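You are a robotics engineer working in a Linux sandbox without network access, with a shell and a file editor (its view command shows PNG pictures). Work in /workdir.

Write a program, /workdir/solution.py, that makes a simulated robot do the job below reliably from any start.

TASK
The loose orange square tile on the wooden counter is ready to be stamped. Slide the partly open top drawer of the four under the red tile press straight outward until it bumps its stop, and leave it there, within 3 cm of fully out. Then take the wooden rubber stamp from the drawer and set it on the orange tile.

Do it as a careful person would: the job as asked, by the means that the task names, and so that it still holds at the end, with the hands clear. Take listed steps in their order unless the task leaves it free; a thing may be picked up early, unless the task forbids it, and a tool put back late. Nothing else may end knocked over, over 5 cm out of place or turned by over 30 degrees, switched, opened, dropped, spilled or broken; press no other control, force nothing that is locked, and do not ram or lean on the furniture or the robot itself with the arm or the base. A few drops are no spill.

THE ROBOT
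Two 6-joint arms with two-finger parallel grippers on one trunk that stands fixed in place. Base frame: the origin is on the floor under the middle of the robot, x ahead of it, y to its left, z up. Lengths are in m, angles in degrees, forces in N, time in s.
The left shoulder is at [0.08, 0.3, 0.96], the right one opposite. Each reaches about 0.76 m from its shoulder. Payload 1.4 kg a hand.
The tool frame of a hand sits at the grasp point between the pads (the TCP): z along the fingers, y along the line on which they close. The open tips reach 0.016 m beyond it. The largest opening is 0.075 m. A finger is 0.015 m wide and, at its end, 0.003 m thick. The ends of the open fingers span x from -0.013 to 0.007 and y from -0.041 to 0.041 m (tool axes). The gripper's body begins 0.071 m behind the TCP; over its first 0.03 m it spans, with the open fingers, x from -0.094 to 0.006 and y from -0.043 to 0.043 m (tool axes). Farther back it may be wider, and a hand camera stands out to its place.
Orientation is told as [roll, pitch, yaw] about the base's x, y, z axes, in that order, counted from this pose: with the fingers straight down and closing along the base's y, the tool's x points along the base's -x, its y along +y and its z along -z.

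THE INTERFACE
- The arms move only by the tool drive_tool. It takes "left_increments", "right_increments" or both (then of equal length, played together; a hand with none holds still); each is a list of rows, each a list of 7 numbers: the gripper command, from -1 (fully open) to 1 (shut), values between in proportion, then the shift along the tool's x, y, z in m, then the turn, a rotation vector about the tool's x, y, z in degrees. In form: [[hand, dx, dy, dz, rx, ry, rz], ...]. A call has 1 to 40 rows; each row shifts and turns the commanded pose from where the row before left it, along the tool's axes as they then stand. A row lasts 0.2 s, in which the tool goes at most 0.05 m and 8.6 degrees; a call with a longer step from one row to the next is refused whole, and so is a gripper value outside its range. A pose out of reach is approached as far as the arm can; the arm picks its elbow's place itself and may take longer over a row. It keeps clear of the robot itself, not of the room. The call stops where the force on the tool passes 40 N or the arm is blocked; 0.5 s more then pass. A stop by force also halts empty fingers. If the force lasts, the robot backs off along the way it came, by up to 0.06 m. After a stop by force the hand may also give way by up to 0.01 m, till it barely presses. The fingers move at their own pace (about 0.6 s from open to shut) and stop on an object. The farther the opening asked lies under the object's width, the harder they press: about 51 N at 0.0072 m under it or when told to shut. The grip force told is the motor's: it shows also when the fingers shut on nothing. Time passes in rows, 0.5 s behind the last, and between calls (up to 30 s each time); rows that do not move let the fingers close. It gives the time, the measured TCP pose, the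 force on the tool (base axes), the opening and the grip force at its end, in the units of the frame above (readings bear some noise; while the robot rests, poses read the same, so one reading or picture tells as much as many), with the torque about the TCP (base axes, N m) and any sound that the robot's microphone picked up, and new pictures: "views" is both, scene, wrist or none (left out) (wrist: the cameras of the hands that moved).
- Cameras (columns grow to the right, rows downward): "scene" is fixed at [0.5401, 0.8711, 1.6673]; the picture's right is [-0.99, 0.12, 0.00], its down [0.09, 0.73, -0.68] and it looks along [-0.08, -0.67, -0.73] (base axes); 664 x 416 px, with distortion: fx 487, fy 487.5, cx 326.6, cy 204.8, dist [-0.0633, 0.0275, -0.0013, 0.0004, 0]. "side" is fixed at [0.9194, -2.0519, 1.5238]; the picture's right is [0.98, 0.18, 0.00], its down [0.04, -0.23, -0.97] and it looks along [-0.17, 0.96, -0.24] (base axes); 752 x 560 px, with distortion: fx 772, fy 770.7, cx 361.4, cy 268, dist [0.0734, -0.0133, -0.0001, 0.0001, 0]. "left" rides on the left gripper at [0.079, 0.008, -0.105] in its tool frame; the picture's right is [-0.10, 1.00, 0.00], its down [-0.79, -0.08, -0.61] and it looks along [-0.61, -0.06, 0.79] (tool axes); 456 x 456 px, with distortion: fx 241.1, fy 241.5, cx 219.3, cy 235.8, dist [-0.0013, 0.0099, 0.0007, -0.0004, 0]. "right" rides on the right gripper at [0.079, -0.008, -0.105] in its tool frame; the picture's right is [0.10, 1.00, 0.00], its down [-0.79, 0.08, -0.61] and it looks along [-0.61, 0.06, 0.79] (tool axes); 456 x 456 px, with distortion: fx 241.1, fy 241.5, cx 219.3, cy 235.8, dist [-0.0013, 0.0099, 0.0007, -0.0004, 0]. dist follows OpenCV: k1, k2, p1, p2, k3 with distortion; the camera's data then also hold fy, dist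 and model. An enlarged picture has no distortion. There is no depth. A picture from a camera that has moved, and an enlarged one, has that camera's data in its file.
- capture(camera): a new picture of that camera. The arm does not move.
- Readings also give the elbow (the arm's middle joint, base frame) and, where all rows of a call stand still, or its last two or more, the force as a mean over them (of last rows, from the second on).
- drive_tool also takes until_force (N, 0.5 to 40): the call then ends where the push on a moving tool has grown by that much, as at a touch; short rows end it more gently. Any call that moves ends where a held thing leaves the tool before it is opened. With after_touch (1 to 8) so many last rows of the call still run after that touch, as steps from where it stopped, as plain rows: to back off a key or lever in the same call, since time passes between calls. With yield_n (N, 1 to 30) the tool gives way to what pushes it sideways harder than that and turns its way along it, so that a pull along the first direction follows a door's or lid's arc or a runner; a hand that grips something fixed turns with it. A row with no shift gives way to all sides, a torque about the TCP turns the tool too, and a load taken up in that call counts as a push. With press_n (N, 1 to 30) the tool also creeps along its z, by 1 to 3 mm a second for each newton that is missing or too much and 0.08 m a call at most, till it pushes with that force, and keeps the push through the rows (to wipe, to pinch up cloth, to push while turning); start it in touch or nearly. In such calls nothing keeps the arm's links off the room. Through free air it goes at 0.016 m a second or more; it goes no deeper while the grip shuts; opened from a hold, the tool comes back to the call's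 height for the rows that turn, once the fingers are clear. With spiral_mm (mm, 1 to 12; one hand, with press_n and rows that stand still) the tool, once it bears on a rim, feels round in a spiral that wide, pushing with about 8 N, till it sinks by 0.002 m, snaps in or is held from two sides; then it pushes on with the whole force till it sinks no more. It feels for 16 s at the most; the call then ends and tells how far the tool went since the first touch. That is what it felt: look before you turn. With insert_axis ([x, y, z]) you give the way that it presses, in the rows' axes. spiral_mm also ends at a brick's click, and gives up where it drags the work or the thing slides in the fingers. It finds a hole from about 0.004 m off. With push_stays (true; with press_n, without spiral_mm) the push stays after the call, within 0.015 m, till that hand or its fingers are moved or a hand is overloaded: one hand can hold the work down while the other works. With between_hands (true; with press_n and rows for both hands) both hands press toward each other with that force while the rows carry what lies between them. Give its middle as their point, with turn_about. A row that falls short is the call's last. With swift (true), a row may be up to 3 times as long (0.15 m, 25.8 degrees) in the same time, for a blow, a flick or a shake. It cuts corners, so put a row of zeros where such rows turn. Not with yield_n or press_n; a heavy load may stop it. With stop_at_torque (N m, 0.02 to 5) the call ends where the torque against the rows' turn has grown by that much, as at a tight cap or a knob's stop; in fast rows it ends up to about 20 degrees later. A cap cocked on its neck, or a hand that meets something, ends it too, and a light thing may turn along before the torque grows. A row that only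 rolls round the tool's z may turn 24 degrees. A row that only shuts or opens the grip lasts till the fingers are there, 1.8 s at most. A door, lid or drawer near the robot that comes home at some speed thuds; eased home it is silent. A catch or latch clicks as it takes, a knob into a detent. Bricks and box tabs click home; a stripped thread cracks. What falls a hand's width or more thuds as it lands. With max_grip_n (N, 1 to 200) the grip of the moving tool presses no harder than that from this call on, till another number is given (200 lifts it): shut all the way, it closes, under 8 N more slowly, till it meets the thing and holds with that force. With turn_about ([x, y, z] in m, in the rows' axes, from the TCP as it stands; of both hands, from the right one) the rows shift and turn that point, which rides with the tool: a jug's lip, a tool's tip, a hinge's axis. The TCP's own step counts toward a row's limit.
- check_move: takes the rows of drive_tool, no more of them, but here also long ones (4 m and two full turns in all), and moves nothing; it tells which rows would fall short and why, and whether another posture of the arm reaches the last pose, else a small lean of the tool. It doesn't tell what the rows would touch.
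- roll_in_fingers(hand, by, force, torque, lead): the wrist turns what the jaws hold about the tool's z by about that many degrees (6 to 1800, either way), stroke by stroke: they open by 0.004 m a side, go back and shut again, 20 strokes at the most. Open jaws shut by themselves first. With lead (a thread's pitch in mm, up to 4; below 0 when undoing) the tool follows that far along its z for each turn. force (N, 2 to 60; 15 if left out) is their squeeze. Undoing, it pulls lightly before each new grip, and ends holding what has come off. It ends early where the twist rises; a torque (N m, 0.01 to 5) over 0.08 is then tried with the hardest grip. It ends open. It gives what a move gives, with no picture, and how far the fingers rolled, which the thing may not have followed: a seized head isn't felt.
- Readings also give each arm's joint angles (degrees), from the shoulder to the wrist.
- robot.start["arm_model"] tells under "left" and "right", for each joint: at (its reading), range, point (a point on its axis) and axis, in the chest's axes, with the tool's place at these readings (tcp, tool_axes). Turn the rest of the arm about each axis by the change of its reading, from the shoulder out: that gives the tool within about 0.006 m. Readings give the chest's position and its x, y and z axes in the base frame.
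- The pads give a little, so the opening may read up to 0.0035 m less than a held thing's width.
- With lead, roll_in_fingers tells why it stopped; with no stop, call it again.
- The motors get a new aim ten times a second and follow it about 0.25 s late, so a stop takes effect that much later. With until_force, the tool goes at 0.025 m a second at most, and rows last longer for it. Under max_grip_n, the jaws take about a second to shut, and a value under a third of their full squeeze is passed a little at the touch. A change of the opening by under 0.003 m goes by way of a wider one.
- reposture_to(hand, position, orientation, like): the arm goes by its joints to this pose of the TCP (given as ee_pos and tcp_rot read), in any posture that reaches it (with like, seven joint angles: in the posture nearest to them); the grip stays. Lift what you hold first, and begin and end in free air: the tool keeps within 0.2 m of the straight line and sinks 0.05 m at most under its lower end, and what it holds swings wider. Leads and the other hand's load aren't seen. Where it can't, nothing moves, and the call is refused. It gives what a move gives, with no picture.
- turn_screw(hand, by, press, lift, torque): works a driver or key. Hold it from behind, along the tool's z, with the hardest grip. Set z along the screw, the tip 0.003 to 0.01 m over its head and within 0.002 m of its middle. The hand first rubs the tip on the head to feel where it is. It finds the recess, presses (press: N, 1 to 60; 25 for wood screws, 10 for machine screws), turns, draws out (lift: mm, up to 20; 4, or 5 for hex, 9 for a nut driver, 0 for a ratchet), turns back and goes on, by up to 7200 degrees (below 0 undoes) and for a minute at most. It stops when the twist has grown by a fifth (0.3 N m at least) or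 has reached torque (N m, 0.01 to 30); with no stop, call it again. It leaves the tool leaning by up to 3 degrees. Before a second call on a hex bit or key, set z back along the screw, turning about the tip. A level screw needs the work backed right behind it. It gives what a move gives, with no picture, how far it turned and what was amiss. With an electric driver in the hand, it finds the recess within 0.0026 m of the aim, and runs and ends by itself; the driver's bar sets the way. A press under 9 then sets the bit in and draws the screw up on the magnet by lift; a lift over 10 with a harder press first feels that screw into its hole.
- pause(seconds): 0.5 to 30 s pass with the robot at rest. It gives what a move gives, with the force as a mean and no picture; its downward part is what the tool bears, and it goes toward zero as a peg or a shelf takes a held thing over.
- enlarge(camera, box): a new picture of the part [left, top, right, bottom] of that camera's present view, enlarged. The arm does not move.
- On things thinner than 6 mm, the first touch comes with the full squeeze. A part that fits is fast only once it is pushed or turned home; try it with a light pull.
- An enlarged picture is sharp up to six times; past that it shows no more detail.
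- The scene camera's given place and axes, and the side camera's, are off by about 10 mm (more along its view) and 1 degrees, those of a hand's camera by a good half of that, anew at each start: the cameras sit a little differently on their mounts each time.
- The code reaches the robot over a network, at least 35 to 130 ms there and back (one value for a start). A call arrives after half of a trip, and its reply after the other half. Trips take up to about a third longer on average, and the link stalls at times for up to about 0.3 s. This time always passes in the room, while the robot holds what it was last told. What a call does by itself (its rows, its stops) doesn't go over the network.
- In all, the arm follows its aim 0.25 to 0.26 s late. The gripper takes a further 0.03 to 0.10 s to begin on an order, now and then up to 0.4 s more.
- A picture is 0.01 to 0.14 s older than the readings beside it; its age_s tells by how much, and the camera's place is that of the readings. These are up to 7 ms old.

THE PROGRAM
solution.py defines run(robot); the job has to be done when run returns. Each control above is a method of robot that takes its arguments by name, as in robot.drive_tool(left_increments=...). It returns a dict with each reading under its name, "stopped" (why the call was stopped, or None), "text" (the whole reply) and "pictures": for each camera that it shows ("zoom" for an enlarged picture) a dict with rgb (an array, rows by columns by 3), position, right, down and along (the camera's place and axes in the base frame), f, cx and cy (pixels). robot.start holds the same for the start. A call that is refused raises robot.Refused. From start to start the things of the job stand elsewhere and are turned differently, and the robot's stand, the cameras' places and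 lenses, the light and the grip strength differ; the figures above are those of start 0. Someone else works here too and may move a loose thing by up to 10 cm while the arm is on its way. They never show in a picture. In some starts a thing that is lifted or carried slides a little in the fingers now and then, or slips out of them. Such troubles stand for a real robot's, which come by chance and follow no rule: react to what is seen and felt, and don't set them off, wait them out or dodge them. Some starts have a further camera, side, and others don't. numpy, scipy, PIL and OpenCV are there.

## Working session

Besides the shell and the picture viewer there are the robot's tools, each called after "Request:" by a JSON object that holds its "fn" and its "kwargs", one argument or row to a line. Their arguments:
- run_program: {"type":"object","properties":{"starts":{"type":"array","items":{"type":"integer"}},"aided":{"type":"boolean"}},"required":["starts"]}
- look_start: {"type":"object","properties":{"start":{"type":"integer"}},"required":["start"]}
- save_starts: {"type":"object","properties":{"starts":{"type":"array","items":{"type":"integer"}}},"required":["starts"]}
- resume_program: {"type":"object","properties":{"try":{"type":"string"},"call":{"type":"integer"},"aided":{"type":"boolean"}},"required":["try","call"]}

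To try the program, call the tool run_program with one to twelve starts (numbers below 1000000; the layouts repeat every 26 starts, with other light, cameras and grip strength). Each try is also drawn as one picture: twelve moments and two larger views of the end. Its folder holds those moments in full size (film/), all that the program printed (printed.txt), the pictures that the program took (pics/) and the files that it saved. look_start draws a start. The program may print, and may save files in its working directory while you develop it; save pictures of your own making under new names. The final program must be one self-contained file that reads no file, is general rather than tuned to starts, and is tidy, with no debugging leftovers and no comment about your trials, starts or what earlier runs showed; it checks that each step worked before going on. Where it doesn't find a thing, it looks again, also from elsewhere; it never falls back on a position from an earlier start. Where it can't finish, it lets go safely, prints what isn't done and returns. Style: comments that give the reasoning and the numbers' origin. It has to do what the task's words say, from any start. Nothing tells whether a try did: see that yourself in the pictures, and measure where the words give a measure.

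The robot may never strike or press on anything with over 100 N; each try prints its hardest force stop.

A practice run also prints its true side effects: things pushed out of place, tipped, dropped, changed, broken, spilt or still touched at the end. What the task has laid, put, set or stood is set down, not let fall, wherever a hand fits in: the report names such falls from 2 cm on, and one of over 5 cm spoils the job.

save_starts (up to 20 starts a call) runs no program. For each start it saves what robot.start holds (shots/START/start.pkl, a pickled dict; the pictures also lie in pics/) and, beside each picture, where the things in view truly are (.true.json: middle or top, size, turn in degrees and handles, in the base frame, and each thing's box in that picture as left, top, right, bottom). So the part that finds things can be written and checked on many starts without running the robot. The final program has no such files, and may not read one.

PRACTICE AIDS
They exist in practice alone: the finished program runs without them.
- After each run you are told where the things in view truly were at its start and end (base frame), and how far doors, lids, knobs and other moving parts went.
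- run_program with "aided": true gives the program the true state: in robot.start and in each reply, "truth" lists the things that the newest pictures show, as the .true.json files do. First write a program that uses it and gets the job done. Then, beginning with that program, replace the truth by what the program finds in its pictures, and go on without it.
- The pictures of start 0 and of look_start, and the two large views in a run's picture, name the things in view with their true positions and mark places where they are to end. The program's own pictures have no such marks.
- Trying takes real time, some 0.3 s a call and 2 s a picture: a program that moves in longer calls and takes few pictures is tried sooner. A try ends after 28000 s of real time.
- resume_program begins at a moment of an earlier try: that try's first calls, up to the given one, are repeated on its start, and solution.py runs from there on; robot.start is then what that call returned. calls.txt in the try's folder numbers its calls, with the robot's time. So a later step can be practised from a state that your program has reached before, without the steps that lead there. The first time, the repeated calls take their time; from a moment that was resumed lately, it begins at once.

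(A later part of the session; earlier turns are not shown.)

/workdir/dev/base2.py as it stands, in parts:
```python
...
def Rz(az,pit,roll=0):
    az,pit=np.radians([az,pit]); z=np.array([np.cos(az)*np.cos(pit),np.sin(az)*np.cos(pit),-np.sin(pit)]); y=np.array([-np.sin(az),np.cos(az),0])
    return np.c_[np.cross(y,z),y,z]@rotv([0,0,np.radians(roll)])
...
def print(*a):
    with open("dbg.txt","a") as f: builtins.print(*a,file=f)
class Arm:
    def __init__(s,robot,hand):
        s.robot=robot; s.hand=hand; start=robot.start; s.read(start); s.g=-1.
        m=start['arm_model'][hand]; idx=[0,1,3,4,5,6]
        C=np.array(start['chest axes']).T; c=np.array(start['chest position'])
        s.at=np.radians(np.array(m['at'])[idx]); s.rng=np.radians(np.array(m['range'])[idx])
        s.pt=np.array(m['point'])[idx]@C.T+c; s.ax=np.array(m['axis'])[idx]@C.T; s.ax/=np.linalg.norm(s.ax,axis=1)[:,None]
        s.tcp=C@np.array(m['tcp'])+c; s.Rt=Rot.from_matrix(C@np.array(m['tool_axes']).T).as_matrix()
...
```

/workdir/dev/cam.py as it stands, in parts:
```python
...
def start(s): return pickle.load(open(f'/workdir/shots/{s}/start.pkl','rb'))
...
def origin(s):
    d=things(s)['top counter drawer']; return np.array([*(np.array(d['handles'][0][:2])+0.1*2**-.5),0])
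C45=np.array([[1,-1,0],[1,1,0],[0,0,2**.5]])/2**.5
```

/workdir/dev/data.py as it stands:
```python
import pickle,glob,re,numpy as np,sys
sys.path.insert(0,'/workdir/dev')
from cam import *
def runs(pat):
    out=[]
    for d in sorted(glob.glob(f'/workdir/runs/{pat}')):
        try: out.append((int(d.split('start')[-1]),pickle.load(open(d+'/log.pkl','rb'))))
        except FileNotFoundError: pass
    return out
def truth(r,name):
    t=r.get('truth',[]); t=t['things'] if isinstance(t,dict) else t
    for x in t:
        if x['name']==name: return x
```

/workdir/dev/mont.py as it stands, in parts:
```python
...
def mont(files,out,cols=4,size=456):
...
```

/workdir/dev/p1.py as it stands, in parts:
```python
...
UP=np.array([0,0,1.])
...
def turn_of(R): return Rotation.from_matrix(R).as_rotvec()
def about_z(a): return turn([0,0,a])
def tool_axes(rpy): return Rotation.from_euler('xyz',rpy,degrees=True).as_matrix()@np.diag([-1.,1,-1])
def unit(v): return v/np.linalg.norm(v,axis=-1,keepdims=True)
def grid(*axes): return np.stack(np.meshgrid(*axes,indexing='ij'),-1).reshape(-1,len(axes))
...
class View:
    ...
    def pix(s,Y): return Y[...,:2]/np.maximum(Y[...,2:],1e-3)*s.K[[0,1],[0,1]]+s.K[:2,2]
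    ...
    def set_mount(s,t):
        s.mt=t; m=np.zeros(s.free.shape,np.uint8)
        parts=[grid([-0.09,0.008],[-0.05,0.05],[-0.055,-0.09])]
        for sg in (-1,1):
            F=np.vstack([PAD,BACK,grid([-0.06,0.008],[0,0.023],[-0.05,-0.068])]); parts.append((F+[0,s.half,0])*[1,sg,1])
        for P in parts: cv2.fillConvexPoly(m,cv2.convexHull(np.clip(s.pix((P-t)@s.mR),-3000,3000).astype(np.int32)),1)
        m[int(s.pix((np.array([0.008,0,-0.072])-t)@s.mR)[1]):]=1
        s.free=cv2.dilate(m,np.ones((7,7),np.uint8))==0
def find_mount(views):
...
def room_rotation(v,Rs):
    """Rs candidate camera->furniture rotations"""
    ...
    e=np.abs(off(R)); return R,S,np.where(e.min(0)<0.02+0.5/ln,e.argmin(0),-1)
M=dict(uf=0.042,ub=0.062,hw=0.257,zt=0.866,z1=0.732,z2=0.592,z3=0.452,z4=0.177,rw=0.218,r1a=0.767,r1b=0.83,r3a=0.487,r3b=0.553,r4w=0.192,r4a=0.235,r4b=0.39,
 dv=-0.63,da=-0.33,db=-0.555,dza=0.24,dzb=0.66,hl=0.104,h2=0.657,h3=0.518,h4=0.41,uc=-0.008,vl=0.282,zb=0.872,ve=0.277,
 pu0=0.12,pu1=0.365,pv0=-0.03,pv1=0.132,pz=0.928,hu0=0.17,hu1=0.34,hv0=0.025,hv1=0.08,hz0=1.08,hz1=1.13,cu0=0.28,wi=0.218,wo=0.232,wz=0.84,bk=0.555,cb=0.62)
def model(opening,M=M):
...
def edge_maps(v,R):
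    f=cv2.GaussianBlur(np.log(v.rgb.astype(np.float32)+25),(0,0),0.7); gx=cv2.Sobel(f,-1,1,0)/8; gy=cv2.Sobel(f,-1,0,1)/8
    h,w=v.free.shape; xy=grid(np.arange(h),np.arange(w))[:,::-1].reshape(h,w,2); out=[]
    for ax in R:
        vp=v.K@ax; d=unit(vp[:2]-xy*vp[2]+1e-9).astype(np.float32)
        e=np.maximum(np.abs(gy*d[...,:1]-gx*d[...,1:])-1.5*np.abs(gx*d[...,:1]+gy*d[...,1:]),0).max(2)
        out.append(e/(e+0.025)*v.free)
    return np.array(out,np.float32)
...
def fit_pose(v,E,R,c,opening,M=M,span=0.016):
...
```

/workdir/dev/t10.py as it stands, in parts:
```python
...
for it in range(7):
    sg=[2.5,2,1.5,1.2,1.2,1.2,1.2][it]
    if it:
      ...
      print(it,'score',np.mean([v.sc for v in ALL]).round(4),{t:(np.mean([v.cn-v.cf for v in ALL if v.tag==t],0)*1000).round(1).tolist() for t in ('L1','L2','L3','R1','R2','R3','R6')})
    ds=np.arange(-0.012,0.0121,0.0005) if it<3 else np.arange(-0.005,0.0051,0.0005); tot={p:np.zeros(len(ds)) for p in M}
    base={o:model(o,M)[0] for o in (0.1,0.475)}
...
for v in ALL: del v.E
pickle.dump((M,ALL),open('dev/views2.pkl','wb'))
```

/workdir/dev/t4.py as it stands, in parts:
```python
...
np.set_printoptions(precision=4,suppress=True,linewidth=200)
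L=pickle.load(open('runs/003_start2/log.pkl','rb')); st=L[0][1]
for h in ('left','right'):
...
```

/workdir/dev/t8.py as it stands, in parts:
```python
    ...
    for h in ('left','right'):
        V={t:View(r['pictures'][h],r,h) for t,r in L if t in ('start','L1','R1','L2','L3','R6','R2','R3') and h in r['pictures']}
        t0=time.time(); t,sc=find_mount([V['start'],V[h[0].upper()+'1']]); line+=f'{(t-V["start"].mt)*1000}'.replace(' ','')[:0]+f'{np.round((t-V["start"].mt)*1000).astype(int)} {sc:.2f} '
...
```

View /workdir/dev/v.png

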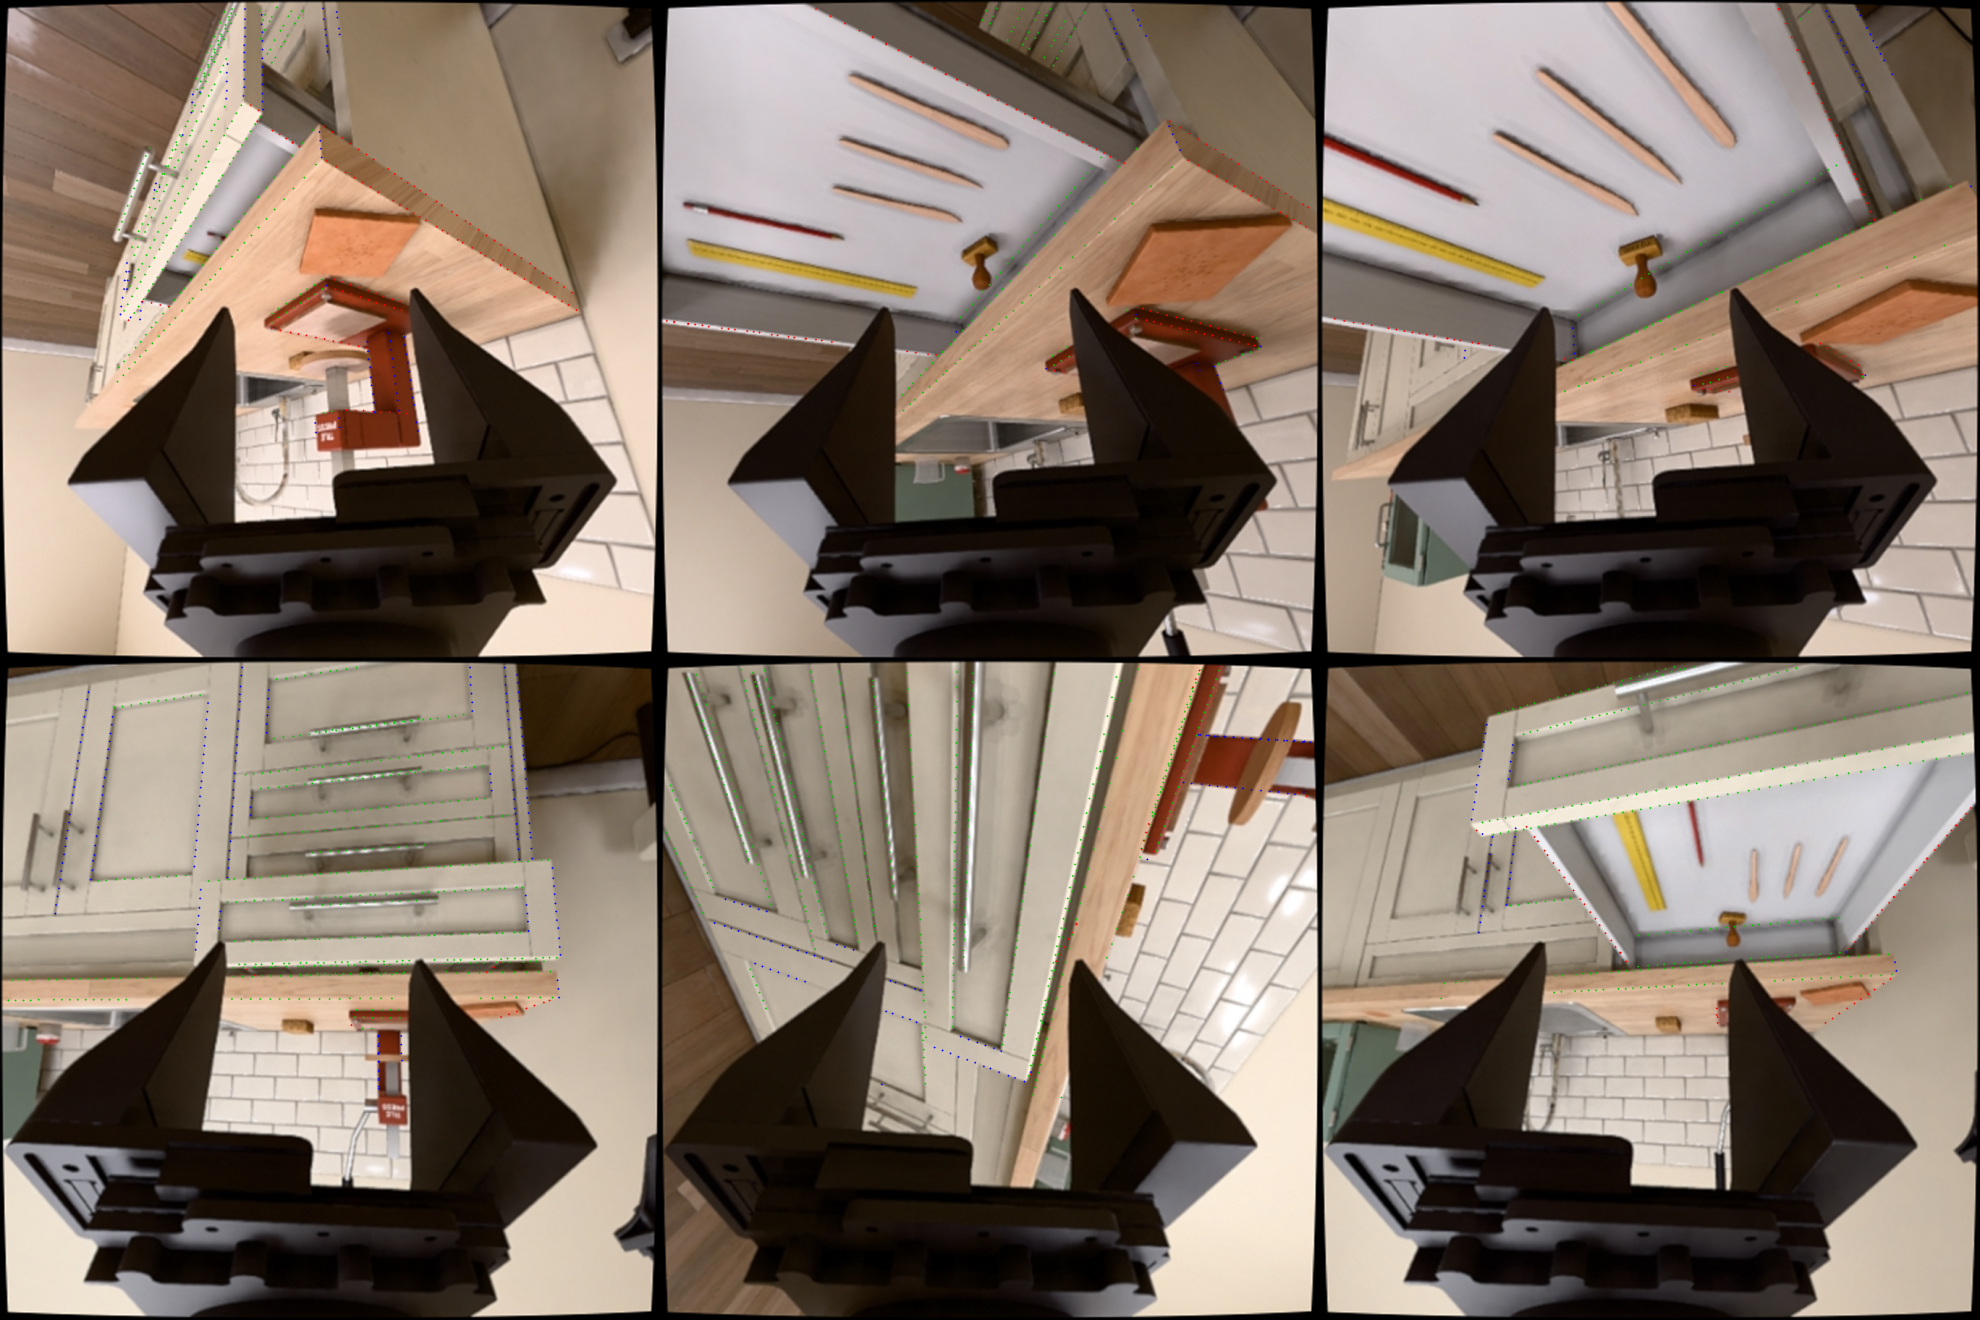

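```bash
cd /workdir; sed -i "s/wi=0.218,wo=0.232,wz=0.84,bk=0.555/wi=0.213,wo=0.227,wz=0.837,bk=0.54/; s/uc=-0.008/uc=-0.002/; s/z2=0.592,z3=0.452,z4=0.177/z2=0.586,z3=0.445,z4=0.162/" dev/p1.py; sed -i 's/sg=\[2.5,2,1.5,1.2,1.2,1.2,1.2\]/sg=[1.5,1.2,1,1,0.8,0.8,0.8]/; s/if it<3 else np.arange(-0.005/if it<0 else np.arange(-0.005/' dev/t10.py; python3 dev/t10.py | sed -n 7p
cat > dev/k2.py <<'E'
from p1 import *
def turns(axis,a): return Rotation.from_rotvec(np.multiply.outer(np.atleast_1d(a),axis)).as_matrix()
def apply(R,v): return (R@v[...,None])[...,0]
def angle(a,b,axis): return np.arctan2(np.cross(a,b)@axis,(a*b).sum(-1)-(a@axis)*(b@axis))
def pointing(az,pit,roll=0):
    e=np.stack(np.broadcast_arrays(az,np.asarray(pit)-90,-np.asarray(roll)),-1)
    return Rotation.from_euler('ZYZ',e,degrees=True).as_matrix()@np.diag([-1.,1,-1])
class Kin:
    def __init__(s,start,hand):
        m=start['arm_model'][hand]; idx=[0,1,3,4,5,6]
        C=np.array(start['chest axes']).T; c=np.array(start['chest position'])
        s.at=np.radians(m['at'])[idx]; s.rng=np.radians(m['range'])[idx]
        s.pt=np.array(m['point'])[idx]@C.T+c; s.ax=unit(np.array(m['axis'])[idx]@C.T)
        s.tcp=C@m['tcp']+c; s.R=Rotation.from_matrix(C@np.array(m['tool_axes']).T).as_matrix()
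        s.wrist=s.pt[5]+s.ax[5]*((s.pt[4]-s.pt[5])@s.ax[5])
    def fk(s,q):
        q=np.atleast_2d(q); R=np.eye(3); t=np.zeros(3); P=[]
        for i in range(6):
            P.append(np.broadcast_to(apply(R,s.pt[i])+t,(len(q),3))); R=R@turns(s.ax[i],q[:,i]-s.at[i]); t=P[-1]-apply(R,s.pt[i])
        return apply(R,s.tcp)+t,R@s.R,np.stack(P,1)
    def ik(s,p,R):
        P,A=s.pt,s.ax; n=A[1]; R=R.reshape(-1,3,3)
        w=p+R@(s.R.T@(s.wrist-s.tcp))-P[0]; q0=angle(s.wrist-P[0],w,A[0]); T=turns(A[0],-q0); w=apply(T,w)+P[0]; R=T@R
        th=angle(s.wrist-P[3],R[...,2],n); d=w-turns(n,th)@(s.wrist-P[3])-P[1]
        a,b=P[2]-P[1],P[3]-P[2]; cos=((d*d).sum(-1)-a@a-b@b)/(2*np.sqrt((a@a)*(b@b)))
        q2=np.arccos(np.clip(cos,-1,1))-angle(a,b,n); q1=angle(a+turns(n,q2)@b,d,n)
        R=turns(n,-th)@R; q4=angle(s.R[:,2],R[...,2],A[4]); q5=angle(s.R[:,0],(turns(A[4],-q4)@R)[...,0],A[5])
        q=s.at+np.stack([q0,q1,q2,th-q1-q2,q4,q5],-1); q=(q+np.pi)%(2*np.pi)-np.pi
        return q,np.where(np.abs(cos)<1,np.degrees(np.minimum(q-s.rng[:,0],s.rng[:,1]-q).min(-1)),-1)
def skin(P,step=0.012):
    from scipy.spatial import ConvexHull
    out=[]
    for i,j in {tuple(sorted((t[k],t[k-1]))) for t in ConvexHull(P).simplices for k in range(3)}:
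        out.append(np.linspace(P[i],P[j],int(np.linalg.norm(P[i]-P[j])/step)+2))
    X=np.vstack(out); return X[np.unique(np.round(X/0.005),axis=0,return_index=True)[1]]
def hand_balls(half):
    F=np.vstack([skin(np.array([(0.005,0,0.016),(0.005,0.002,0.016),(-0.005,0.001,0.016),(-0.025,0,-0.008),(-0.025,0.004,-0.008),(0.006,0.006,-0.01),(0.006,0,-0.01)])),
      skin(np.array([(-0.025,0,-0.008),(-0.025,0.004,-0.008),(0.006,0.006,-0.01),(0.006,0,-0.01),(-0.045,0,-0.033),(-0.045,0.012,-0.033),(0.006,0.022,-0.05),(0.006,0,-0.05),(-0.045,0.022,-0.05)])),
      skin(np.array([(-0.045,0,-0.033),(-0.045,0.012,-0.033),(-0.088,0,-0.05),(-0.088,0.022,-0.05),(-0.088,0.022,-0.066),(0.006,0.022,-0.066),(0.006,0.022,-0.05),(0.006,0,-0.066)]),0.02)])+[0,half,0]
    X=np.vstack([F,F*[1,-1,1],skin(grid([-0.094,0.006],[-0.046,0.046],[-0.06,-0.09]),0.02)])
    B=[(-0.044,0,z,0.032) for z in np.arange(-0.1,-0.21,-0.02)]+[(x,0,-0.12,0.007) for x in np.arange(-0.01,0.08,0.015)]+[(0.087,0,-0.115,0.021)]
    return np.vstack([np.c_[X,np.zeros(len(X))],B])
def solids(o):
    return np.array([((-0.002,0.62),(-1.5,0.28),(0.871,0.91)),((0.04,0.62),(-1.5,0.279),(0,0.73)),((0.04,0.62),(-1.5,-0.24),(0,0.88)),((0.04,0.62),(0.24,0.279),(0,0.88)),
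      ((0.039-o,0.057-o),(-0.258,0.258),(0.728,0.867)),((0.057-o,0.55-o),(0.213,0.24),(0.74,0.837)),((0.057-o,0.55-o),(-0.24,-0.213),(0.74,0.837)),((0.54-o,0.56-o),(-0.23,0.23),(0.74,0.837)),((0.05-o,0.55-o),(-0.23,0.23),(0.74,0.759)),
      ((0.123,0.38),(-0.036,0.133),(0.91,0.94)),((0.14,0.26),(-0.008,0.112),(0.98,1.005)),((0.168,0.35),(0.0,0.082),(0.91,1.19))])
def gap(X,S):
    d=np.abs(X[...,None,:3]-S.mean(-1))-(S[...,1]-S[...,0])/2
    return np.linalg.norm(np.maximum(d,0),axis=-1)+np.minimum(d.max(-1),0)-X[...,None,3]
def hand_gap(p,R,B,S):
    X=np.asarray(p)[...,None,:]+B[:,:3]@np.swapaxes(R,-1,-2); X=np.concatenate([X,np.broadcast_to(B[:,3:],X.shape[:-1]+(1,))],-1).astype(np.float32)
    return np.concatenate([gap(x,S.astype(np.float32)).min((-1,-2)) for x in np.array_split(X.reshape(-1,*X.shape[-2:]),X.size//200000+1)])
E
cat > dev/t11.py <<'E'
import sys,pickle; sys.path.insert(0,'/workdir/dev')
from data import *; from k2 import *; from mont import mont
np.set_printoptions(precision=4,suppress=True,linewidth=200)
M,_=pickle.load(open('dev/views2.pkl','rb'))
st=start(2); K=Kin(st,'left'); q=K.at+np.random.uniform(-.5,.5,(5,6)); p,R,P=K.fk(q); print(np.abs(K.ik(p,R)[0]-q).max(), pointing(20,30,10)[:,2], len(hand_balls(0.03)))
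from base2 import Rz; print(np.abs(Rz(20,30,10)-pointing(20,30,10)).max())
L0=pickle.load(open('runs/003_start2/log.pkl','rb')); L=pickle.load(open('runs/004_start2/log.pkl','rb'))
t,_=find_mount([View(r['pictures']['left'],r,'left') for tag,r in L0[:3]]); o=origin(2)
a=np.radians(np.arange(-8,8.1,1.6)); dR=Rotation.from_rotvec(grid(a,a,a)).as_matrix(); ims=[]
for i in range(0,8,2):
    r=L[i][1]; v=View(r['pictures']['left'],r,'left'); v.set_mount(t); R,_,_=room_rotation(v,dR@C45.T@v.R); c=C45.T@(v.tcp-o)+R@v.mR.T@t
    R,c,sc,n=fit_pose(v,edge_maps(v,R),R,c,0.4747,M); T=R@v.mR.T; p=c-T@t
    print(sc,n,'tcp',p,'read',C45.T@(v.tcp-o),'gap',hand_gap(p,T,hand_balls(0.0375),solids(0.475)),np.degrees(turn_of(C45@R@v.R.T)))
    z=View(L[i+1][1]['pictures']['zoom']); s=C45.T@(np.array([0.671,0.092,0.759])-o); d=unit((s-c)*[1,1,0]); e=np.cross(UP,d)
    A,B=np.meshgrid(np.arange(-0.04,0.04,0.0002),np.arange(0.085,-0.015,-0.0002)); uv=z.pix((s+A[...,None]*e+B[...,None]*UP-c)@R).astype(np.float32)
    im=cv2.remap(z.rgb[:,:,::-1].copy(),uv[...,0],uv[...,1],cv2.INTER_CUBIC); im[25::50,::3]=255; im[::3,::50]=255; ims.append(im)
mont(ims,'dev/v.png',4,500)
E
python3 dev/t11.py
```

```text
{'uf': 0.0396, 'ub': 0.0568, 'hw': 0.2573, 'zt': 0.8674, 'z1': 0.7282, 'z2': 0.5818, 'z3': 0.4488, 'z4': 0.1645, 'rw': 0.2217, 'r1a': 0.7662, 'r1b': 0.8313, 'r3a': 0.4829, 'r3b': 0.5483, 'r4w': 0.1983, 'r4a': 0.2307, 'r4b': 0.3849, 'dv': -0.6329, 'da': -0.3286, 'db': -0.5591, 'dza': 0.2425, 'dzb': 0.6577, 'hl': 0.104, 'h2': 0.6537, 'h3': 0.5121, 'h4': 0.411, 'uc': -0.0014, 'vl': 0.2806, 'zb': 0.8715, 've': 0.2792, 'pu0': 0.1226, 'pu1': 0.3792, 'pv0': -0.0347, 'pv1': 0.132, 'pz': 0.9248, 'hu0': 0.1723, 'hu1': 0.3433, 'hv0': 0.0272, 'hv1': 0.0804, 'hz0': 1.0776, 'hz1': 1.1281, 'cu0': 0.303, 'wi': 0.2154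, 'wo': 0.2279, 'wz': 0.8374, 'bk': 0.54, 'cb': 0.62}
0.0005299154359283964 [ 0.8138  0.2962 -0.5   ] 327
3.3306690738754696e-16
0.62172884 264 tcp [-0.089  0.121  0.973] read [-0.079  0.113  0.961] gap [0.07] [-2.691 -2.459  1.214]
0.60972196 289 tcp [-0.072  0.101  0.936] read [-0.056  0.099  0.925] gap [0.036] [-2.851 -2.484  1.875]
0.62722725 177 tcp [-0.053  0.086  0.882] read [-0.037  0.079  0.871] gap [0.012] [-2.656 -2.792  1.634]
0.6421688 169 tcp [-0.049  0.075  0.877] read [-0.037  0.072  0.867] gap [0.008] [-2.68  -2.801  1.761]
```

View /workdir/dev/v.png

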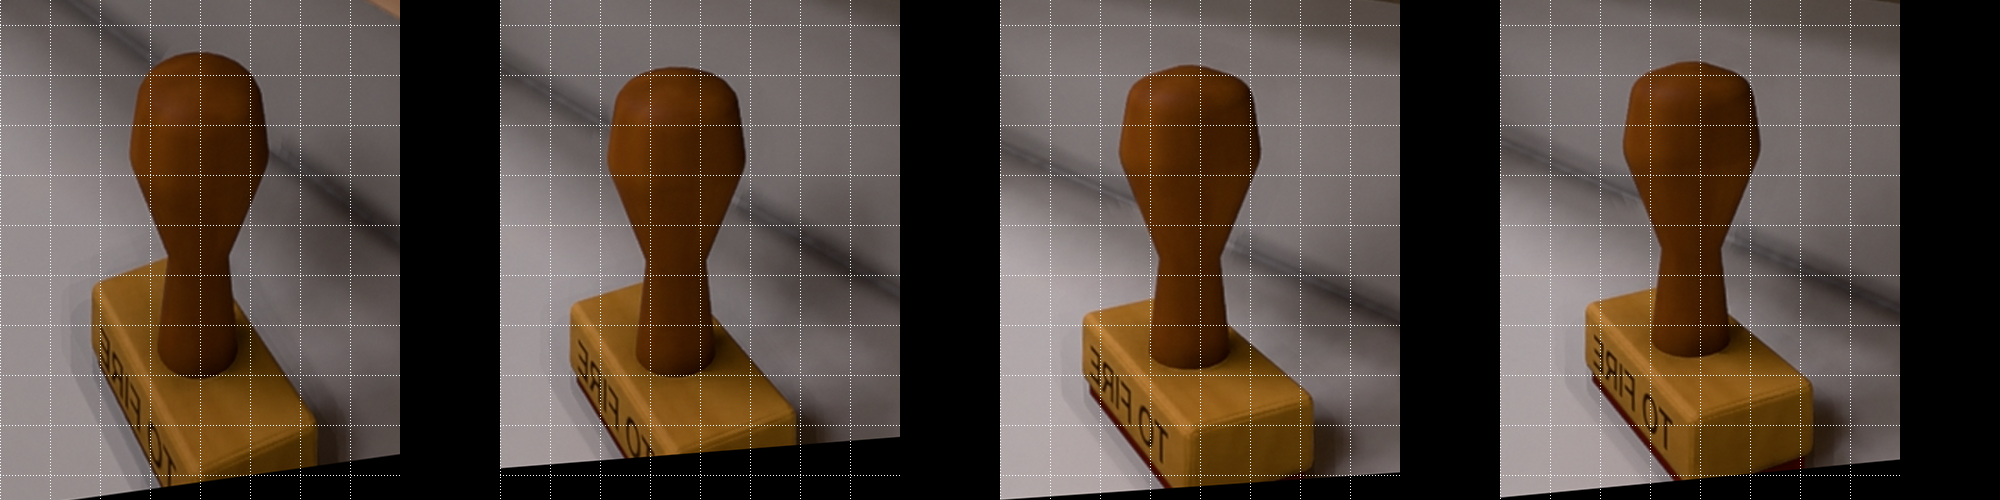

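```bash
cd /workdir; ls; ls dev; wc -l dev/*.py; cat dev/p1.py
```

```text
dev
pics
runs
shots
solution.py
start0
base.py
base2.py
cam.py
data.py
e1.py
e2.py
e3.py
k2.py
kin.py
m0.png
m1.png
m2.png
mont.py
p1.py
t1.py
t10.py
t11.py
t2.py
t3.py
t4.py
t5.py
t6.py
t7.py
t8.py
t9.py
tab.py
v.png
views.pkl
views2.pkl
   40 dev/base.py
   66 dev/base2.py
   23 dev/cam.py
   13 dev/data.py
   33 dev/e1.py
   17 dev/e2.py
   33 dev/e3.py
   52 dev/k2.py
   29 dev/kin.py
   12 dev/mont.py
  137 dev/p1.py
   14 dev/t1.py
   29 dev/t10.py
   17 dev/t11.py
   21 dev/t2.py
   22 dev/t3.py
   11 dev/t4.py
    9 dev/t5.py
   26 dev/t6.py
   43 dev/t7.py
   22 dev/t8.py
   22 dev/t9.py
   20 dev/tab.py
  711 total
import numpy as np, cv2
from scipy.spatial.transform import Rotation
from scipy.ndimage import map_coordinates
from scipy.optimize import minimize
UP=np.array([0,0,1.])
def turn(v): return cv2.Rodrigues(np.array(v,float))[0]
def turn_of(R): return Rotation.from_matrix(R).as_rotvec()
def about_z(a): return turn([0,0,a])
def tool_axes(rpy): return Rotation.from_euler('xyz',rpy,degrees=True).as_matrix()@np.diag([-1.,1,-1])
def unit(v): return v/np.linalg.norm(v,axis=-1,keepdims=True)
def grid(*axes): return np.stack(np.meshgrid(*axes,indexing='ij'),-1).reshape(-1,len(axes))
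def sample(img,uv): return map_coordinates(img,[uv[...,1],uv[...,0]],order=1,mode='nearest')
PAD=np.array([(-0.04,0,-0.0284),(-0.03,0,-0.0163),(-0.018,0,0.0024),(-0.011,0,0.0104),(-0.004,0,0.016)])
BACK=np.array([(0.005,0.0015,0.016),(0.006,0.0028,0.01),(0.006,0.0063,-0.01),(0.006,0.0142,-0.03)])
class View:
    def __init__(s,pic,reply=None,hand=None):
        s.K=np.array([[pic['f'],0,pic['cx']],[0,pic.get('fy',pic['f']),pic['cy']],[0,0,1.]])
        s.rgb=cv2.undistort(np.ascontiguousarray(pic['rgb']),s.K,np.array(pic.get('dist',np.zeros(5)),float))
        s.R=Rotation.from_matrix(np.c_[pic['right'],pic['down'],pic['along']]).as_matrix(); s.c=np.array(pic['position'],float)
        s.free=np.ones(s.rgb.shape[:2],bool)
        if hand:
            s.tcp=np.array(reply[hand+'_ee_pos']); s.tool=tool_axes(reply[hand+'_tcp_rot']); s.half=reply[hand+'_width']/2
            s.mR=s.tool.T@s.R; s.mt=s.tool.T@(s.c-s.tcp)
    def pix(s,Y): return Y[...,:2]/np.maximum(Y[...,2:],1e-3)*s.K[[0,1],[0,1]]+s.K[:2,2]
    def rays(s,uv):
        uv=np.asarray(uv,float); return unit(np.concatenate([(uv-s.K[:2,2])/s.K[[0,1],[0,1]],np.ones(uv.shape[:-1]+(1,))],-1))
    def set_mount(s,t):
        s.mt=t; m=np.zeros(s.free.shape,np.uint8)
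        parts=[grid([-0.09,0.008],[-0.05,0.05],[-0.055,-0.09])]
        for sg in (-1,1):
            F=np.vstack([PAD,BACK,grid([-0.06,0.008],[0,0.023],[-0.05,-0.068])]); parts.append((F+[0,s.half,0])*[1,sg,1])
        for P in parts: cv2.fillConvexPoly(m,cv2.convexHull(np.clip(s.pix((P-t)@s.mR),-3000,3000).astype(np.int32)),1)
        m[int(s.pix((np.array([0.008,0,-0.072])-t)@s.mR)[1]):]=1
        s.free=cv2.dilate(m,np.ones((7,7),np.uint8))==0
def find_mount(views):
    v=views[0]; g=np.max([cv2.GaussianBlur(w.rgb.max(2).astype(np.float32),(0,0),0.7) for w in views],0)
    h,w=g.shape; dark=np.percentile(g[h//3:2*h//3],5); g=np.clip((g-dark)/100,0,1)
    line=np.vstack([PAD,BACK]); k=np.linspace(0,len(line)-1,33); line=np.c_[[np.interp(k,range(len(line)),c) for c in line.T]].T
    P=np.stack([(line+[0,v.half,0])*[1,sg,1] for sg in (-1,1)])
    def contrast(t):
        uv=v.pix((P-np.atleast_2d(t)[:,None,None])@v.mR); d=unit(np.gradient(uv,axis=2)); n=d[...,::-1]*[1,-1]*np.array([-1,1])[:,None,None]
        return (sample(g,uv+1.5*n)-sample(g,uv-1.5*n)).mean((1,2))
    T=v.mt+grid(np.arange(-0.02,0.021,0.002),np.arange(-0.016,0.017,0.001),np.arange(-0.026,0.027,0.002)); t=T[contrast(T).argmax()]
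    r=minimize(lambda t:-contrast(t)[0],t,method='Nelder-Mead',options=dict(initial_simplex=t+0.001*np.eye(4,3),xatol=1e-4))
    return r.x,-r.fun
def segments(v):
    out=[]
    for ch in (cv2.cvtColor(v.rgb,cv2.COLOR_RGB2GRAY),v.rgb[...,2]):
        g=cv2.resize(np.ascontiguousarray(ch),None,fx=2,fy=2,interpolation=cv2.INTER_CUBIC)
        S=cv2.createLineSegmentDetector(cv2.LSD_REFINE_STD,0.6,0.6,1.0).detect(g)[0]
        if S is not None: out.append((S.reshape(-1,2,2)+0.5)/2-0.5)
    S=np.vstack(out); ln=np.linalg.norm(S[:,0]-S[:,1],axis=1)
    t=np.linspace(0.1,0.9,5)[None,:,None]; ok=sample(v.free.astype(np.float32),S[:,:1]*t+S[:,1:]*(1-t)).mean(1)>0.7
    h,w=v.free.shape; ok&=~((np.abs(S-[w/2,h/2])>[w/2-4,h/2-4]).all(1).any(1))
    return S[ok&(ln>14)]
def room_rotation(v,Rs):
    """Rs candidate camera->furniture rotations"""
    S=segments(v); r=v.rays(S); n=unit(np.cross(r[:,0],r[:,1])); ln=np.linalg.norm(S[:,0]-S[:,1],axis=1); mid=unit(r.sum(1))
    def off(R):
        return (R@n.T)/np.sqrt(np.maximum(1-(R@mid.T)**2,0.05))
    sc=np.concatenate([np.exp(-0.5*(np.abs(off(c)).min(1)/0.025)**2)@ln for c in np.array_split(Rs,len(Rs)//2000+1)])
    R=Rs[sc.argmax()]
    for sig in (0.03,0.02,0.015,0.01,0.01,0.007,0.007,0.007):
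        e=off(R); k=np.abs(e).argmin(0); i=np.arange(len(k)); N=n@R.T
        w=ln**2*np.exp(-0.5*(e[k,i]/(sig+0.25/ln))**2)
        J=np.cross(N,np.eye(3)[k]); R=turn(-np.linalg.solve((J.T*w)@J+50*np.eye(3),(J.T*w)@N[i,k]))@R
    e=np.abs(off(R)); return R,S,np.where(e.min(0)<0.02+0.5/ln,e.argmin(0),-1)
M=dict(uf=0.042,ub=0.062,hw=0.257,zt=0.866,z1=0.732,z2=0.586,z3=0.445,z4=0.162,rw=0.218,r1a=0.767,r1b=0.83,r3a=0.487,r3b=0.553,r4w=0.192,r4a=0.235,r4b=0.39,
 dv=-0.63,da=-0.33,db=-0.555,dza=0.24,dzb=0.66,hl=0.104,h2=0.657,h3=0.518,h4=0.41,uc=-0.002,vl=0.282,zb=0.872,ve=0.277,
 pu0=0.12,pu1=0.365,pv0=-0.03,pv1=0.132,pz=0.928,hu0=0.17,hu1=0.34,hv0=0.025,hv1=0.08,hz0=1.08,hz1=1.13,cu0=0.28,wi=0.213,wo=0.227,wz=0.837,bk=0.54,cb=0.62)
def model(opening,M=M):
    g=type('g',(),M); o=opening; L=[]
    def ln(u,v,z):
        a=[np.broadcast_to(x,2) for x in (u,v,z)]; L.append(np.array(a).T)
    def rect(u,v,z):
        for x in v: ln(u,x,z)
        for x in z: ln(u,v,x)
    def edges(u,v,z):
        for a in u: rect(a,v,z)
        for b in v:
            for c in z: ln(u,b,c)
    S=[((g.uc,g.cb),(-1.5,g.vl),(g.zb,0.91)),((g.uf,g.cb),(-1.5,g.ve),(g.z4,g.z1)),((g.uf,g.cb),(-1.5,-g.hw),(g.z1,g.zb)),((g.ub,g.cb),(g.hw,g.ve),(g.z1,g.zb)),
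       ((g.uf-o,g.ub-o),(-g.hw,g.hw),(g.z1,g.zt)),((g.pu0,g.pu1),(g.pv0,g.pv1),(0.91,g.pz)),((g.hu0,g.hu1),(g.hv0,g.hv1),(g.hz0,g.hz1)),((g.cu0,g.hu1),(g.hv0,g.hv1),(g.pz,g.hz0)),
       ((g.ub-o,g.bk-o),(g.wi,g.wo),(0.745,g.wz)),((g.ub-o,g.bk-o),(-g.wo,-g.wi),(0.745,g.wz)),((g.bk-o,g.bk+0.014-o),(-g.wo,g.wo),(0.745,g.wz)),((g.ub-o,g.bk-o),(-g.wo,g.wo),(0.745,0.759))]
    for z in (g.zb,0.91): ln(g.uc,(-0.7,g.vl),z); ln((g.uc,g.cb),g.vl,z)
    ln(g.uc,g.vl,(g.zb,0.91))
    for v in (g.ve,g.hw,-g.hw-0.002,g.dv): ln(g.uf,v,(g.z4,g.z1))
    for z in (g.z2,g.z3,g.z4): ln(g.uf,(-g.hw,g.hw),z)
    rect(g.uf,(-g.rw,g.rw),(g.r3a,g.r3b)); rect(g.uf,(-g.r4w,g.r4w),(g.r4a,g.r4b)); rect(g.uf,(g.da,g.db),(g.dza,g.dzb))
    for z in (g.h2,g.h3,g.h4): ln(0,(-g.hl,g.hl),z)
    edges(*S[5]); edges(*S[6])
    for u in (g.cu0,g.hu1):
        for v in (g.hv0,g.hv1): ln(u,v,(g.pz,g.hz0))
    n=len(L)
    edges(*S[4]); rect(g.uf-o,(-g.rw,g.rw),(g.r1a,g.r1b)); ln(-o,(-g.hl,g.hl),0.796)
    for v in (g.wi,g.wo,-g.wi,-g.wo): ln((g.ub-o,g.bk-o),v,g.wz)
    for v in (g.wi,-g.wi): ln((g.ub-o,g.bk-o),v,0.759); ln(g.bk-o,v,(0.759,g.wz))
    for z in (0.759,g.wz): ln(g.bk-o,(-g.wi,g.wi),z)
    return np.array(L),np.array(S),n
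def hidden(c,X,S):
    d=X-c; d=np.where(np.abs(d)<1e-9,1e-9,d); t=(np.stack([S[...,0]+0.002,S[...,1]-0.002])[:,None]-c)/d[None,:,None]
    a=t.min(0).max(-1); b=t.max(0).min(-1); return ((a<b)&(b>0)&(a<1)).any(1)
def edge_points(v,R,c,opening,M=M,keep=None):
    L,S,n=model(opening,M)
    if keep is None:
        t=np.linspace(0,1,121)[1::2]; X=L[:,:1]+t[:,None]*(L[:,1:]-L[:,:1]); Y=(X-c)@R; uv=v.pix(Y)
        arc=np.cumsum(np.minimum(np.linalg.norm(np.gradient(uv,axis=1),axis=2),6),1)//6; pick=np.diff(arc,axis=1,prepend=0)>0
        h,w=v.free.shape; pick&=(Y[...,2]>0.03)&(uv>4).all(2)&(uv<[w-5,h-5]).all(2); i,j=np.nonzero(pick)
        ok=(sample(v.free.astype(np.float32),uv[i,j])>0.9)&~hidden(c,X[i,j],S); keep=(i[ok],t[j[ok]])
    i,t=keep; D=L[i,1]-L[i,0]
    return L[i,0]+t[:,None]*D,np.abs(D).argmax(1),keep
def edge_maps(v,R):
    f=cv2.GaussianBlur(np.log(v.rgb.astype(np.float32)+25),(0,0),0.7); gx=cv2.Sobel(f,-1,1,0)/8; gy=cv2.Sobel(f,-1,0,1)/8
    h,w=v.free.shape; xy=grid(np.arange(h),np.arange(w))[:,::-1].reshape(h,w,2); out=[]
    for ax in R:
        vp=v.K@ax; d=unit(vp[:2]-xy*vp[2]+1e-9).astype(np.float32)
        e=np.maximum(np.abs(gy*d[...,:1]-gx*d[...,1:])-1.5*np.abs(gx*d[...,:1]+gy*d[...,1:]),0).max(2)
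        out.append(e/(e+0.025)*v.free)
    return np.array(out,np.float32)
def blur(E,s): return np.array([cv2.GaussianBlur(e,(0,0),s) for e in E])
def strength(v,E,X,k,R,c):
    uv=v.pix((X-np.asarray(c)[...,None,:])@R)
    return map_coordinates(E,[np.broadcast_to(k,uv.shape[:-1]),uv[...,1],uv[...,0]],order=1)
def fit_pose(v,E,R,c,opening,M=M,span=0.016):
    X,k,_=edge_points(v,R,c,opening,M); c0=c; sig=0.012
    if span:
        a=np.arange(-span,span+1e-6,0.004); C=c+grid(a,a,a); sc=strength(v,blur(E,2),X,k,R,C).mean(-1)-0.004*(((C-c0)/sig)**2).sum(1); c=C[sc.argmax()]
    Eb=blur(E,1.2); ctr=X.mean(0)
    def pose(x):
        r=turn(x[3:]*0.004); return r@R,c+x[:3]*0.002
    f=lambda x:-strength(v,Eb,X,k,*pose(x)).mean()+0.002*(((pose(x)[1]-c0)/sig)**2).sum()+0.0005*(x[3:]**2).sum()
    r=minimize(f,np.zeros(6),method='BFGS',options=dict(eps=0.02,maxiter=30,gtol=1e-4))
    return *pose(r.x),strength(v,Eb,X,k,*pose(r.x)).mean(),len(X)
def overlay(v,R,c,opening,M=M,k=1):
    im=cv2.resize(v.rgb[:,:,::-1],None,fx=k,fy=k,interpolation=cv2.INTER_CUBIC); X,ax,_=edge_points(v,R,c,opening,M)
    for p,a in zip((v.pix((X-c)@R)+0.5)*k-0.5,ax): cv2.circle(im,tuple(p.round().astype(int)),1,[(0,0,255),(0,200,0),(255,0,0)][a],-1)
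    return im
```

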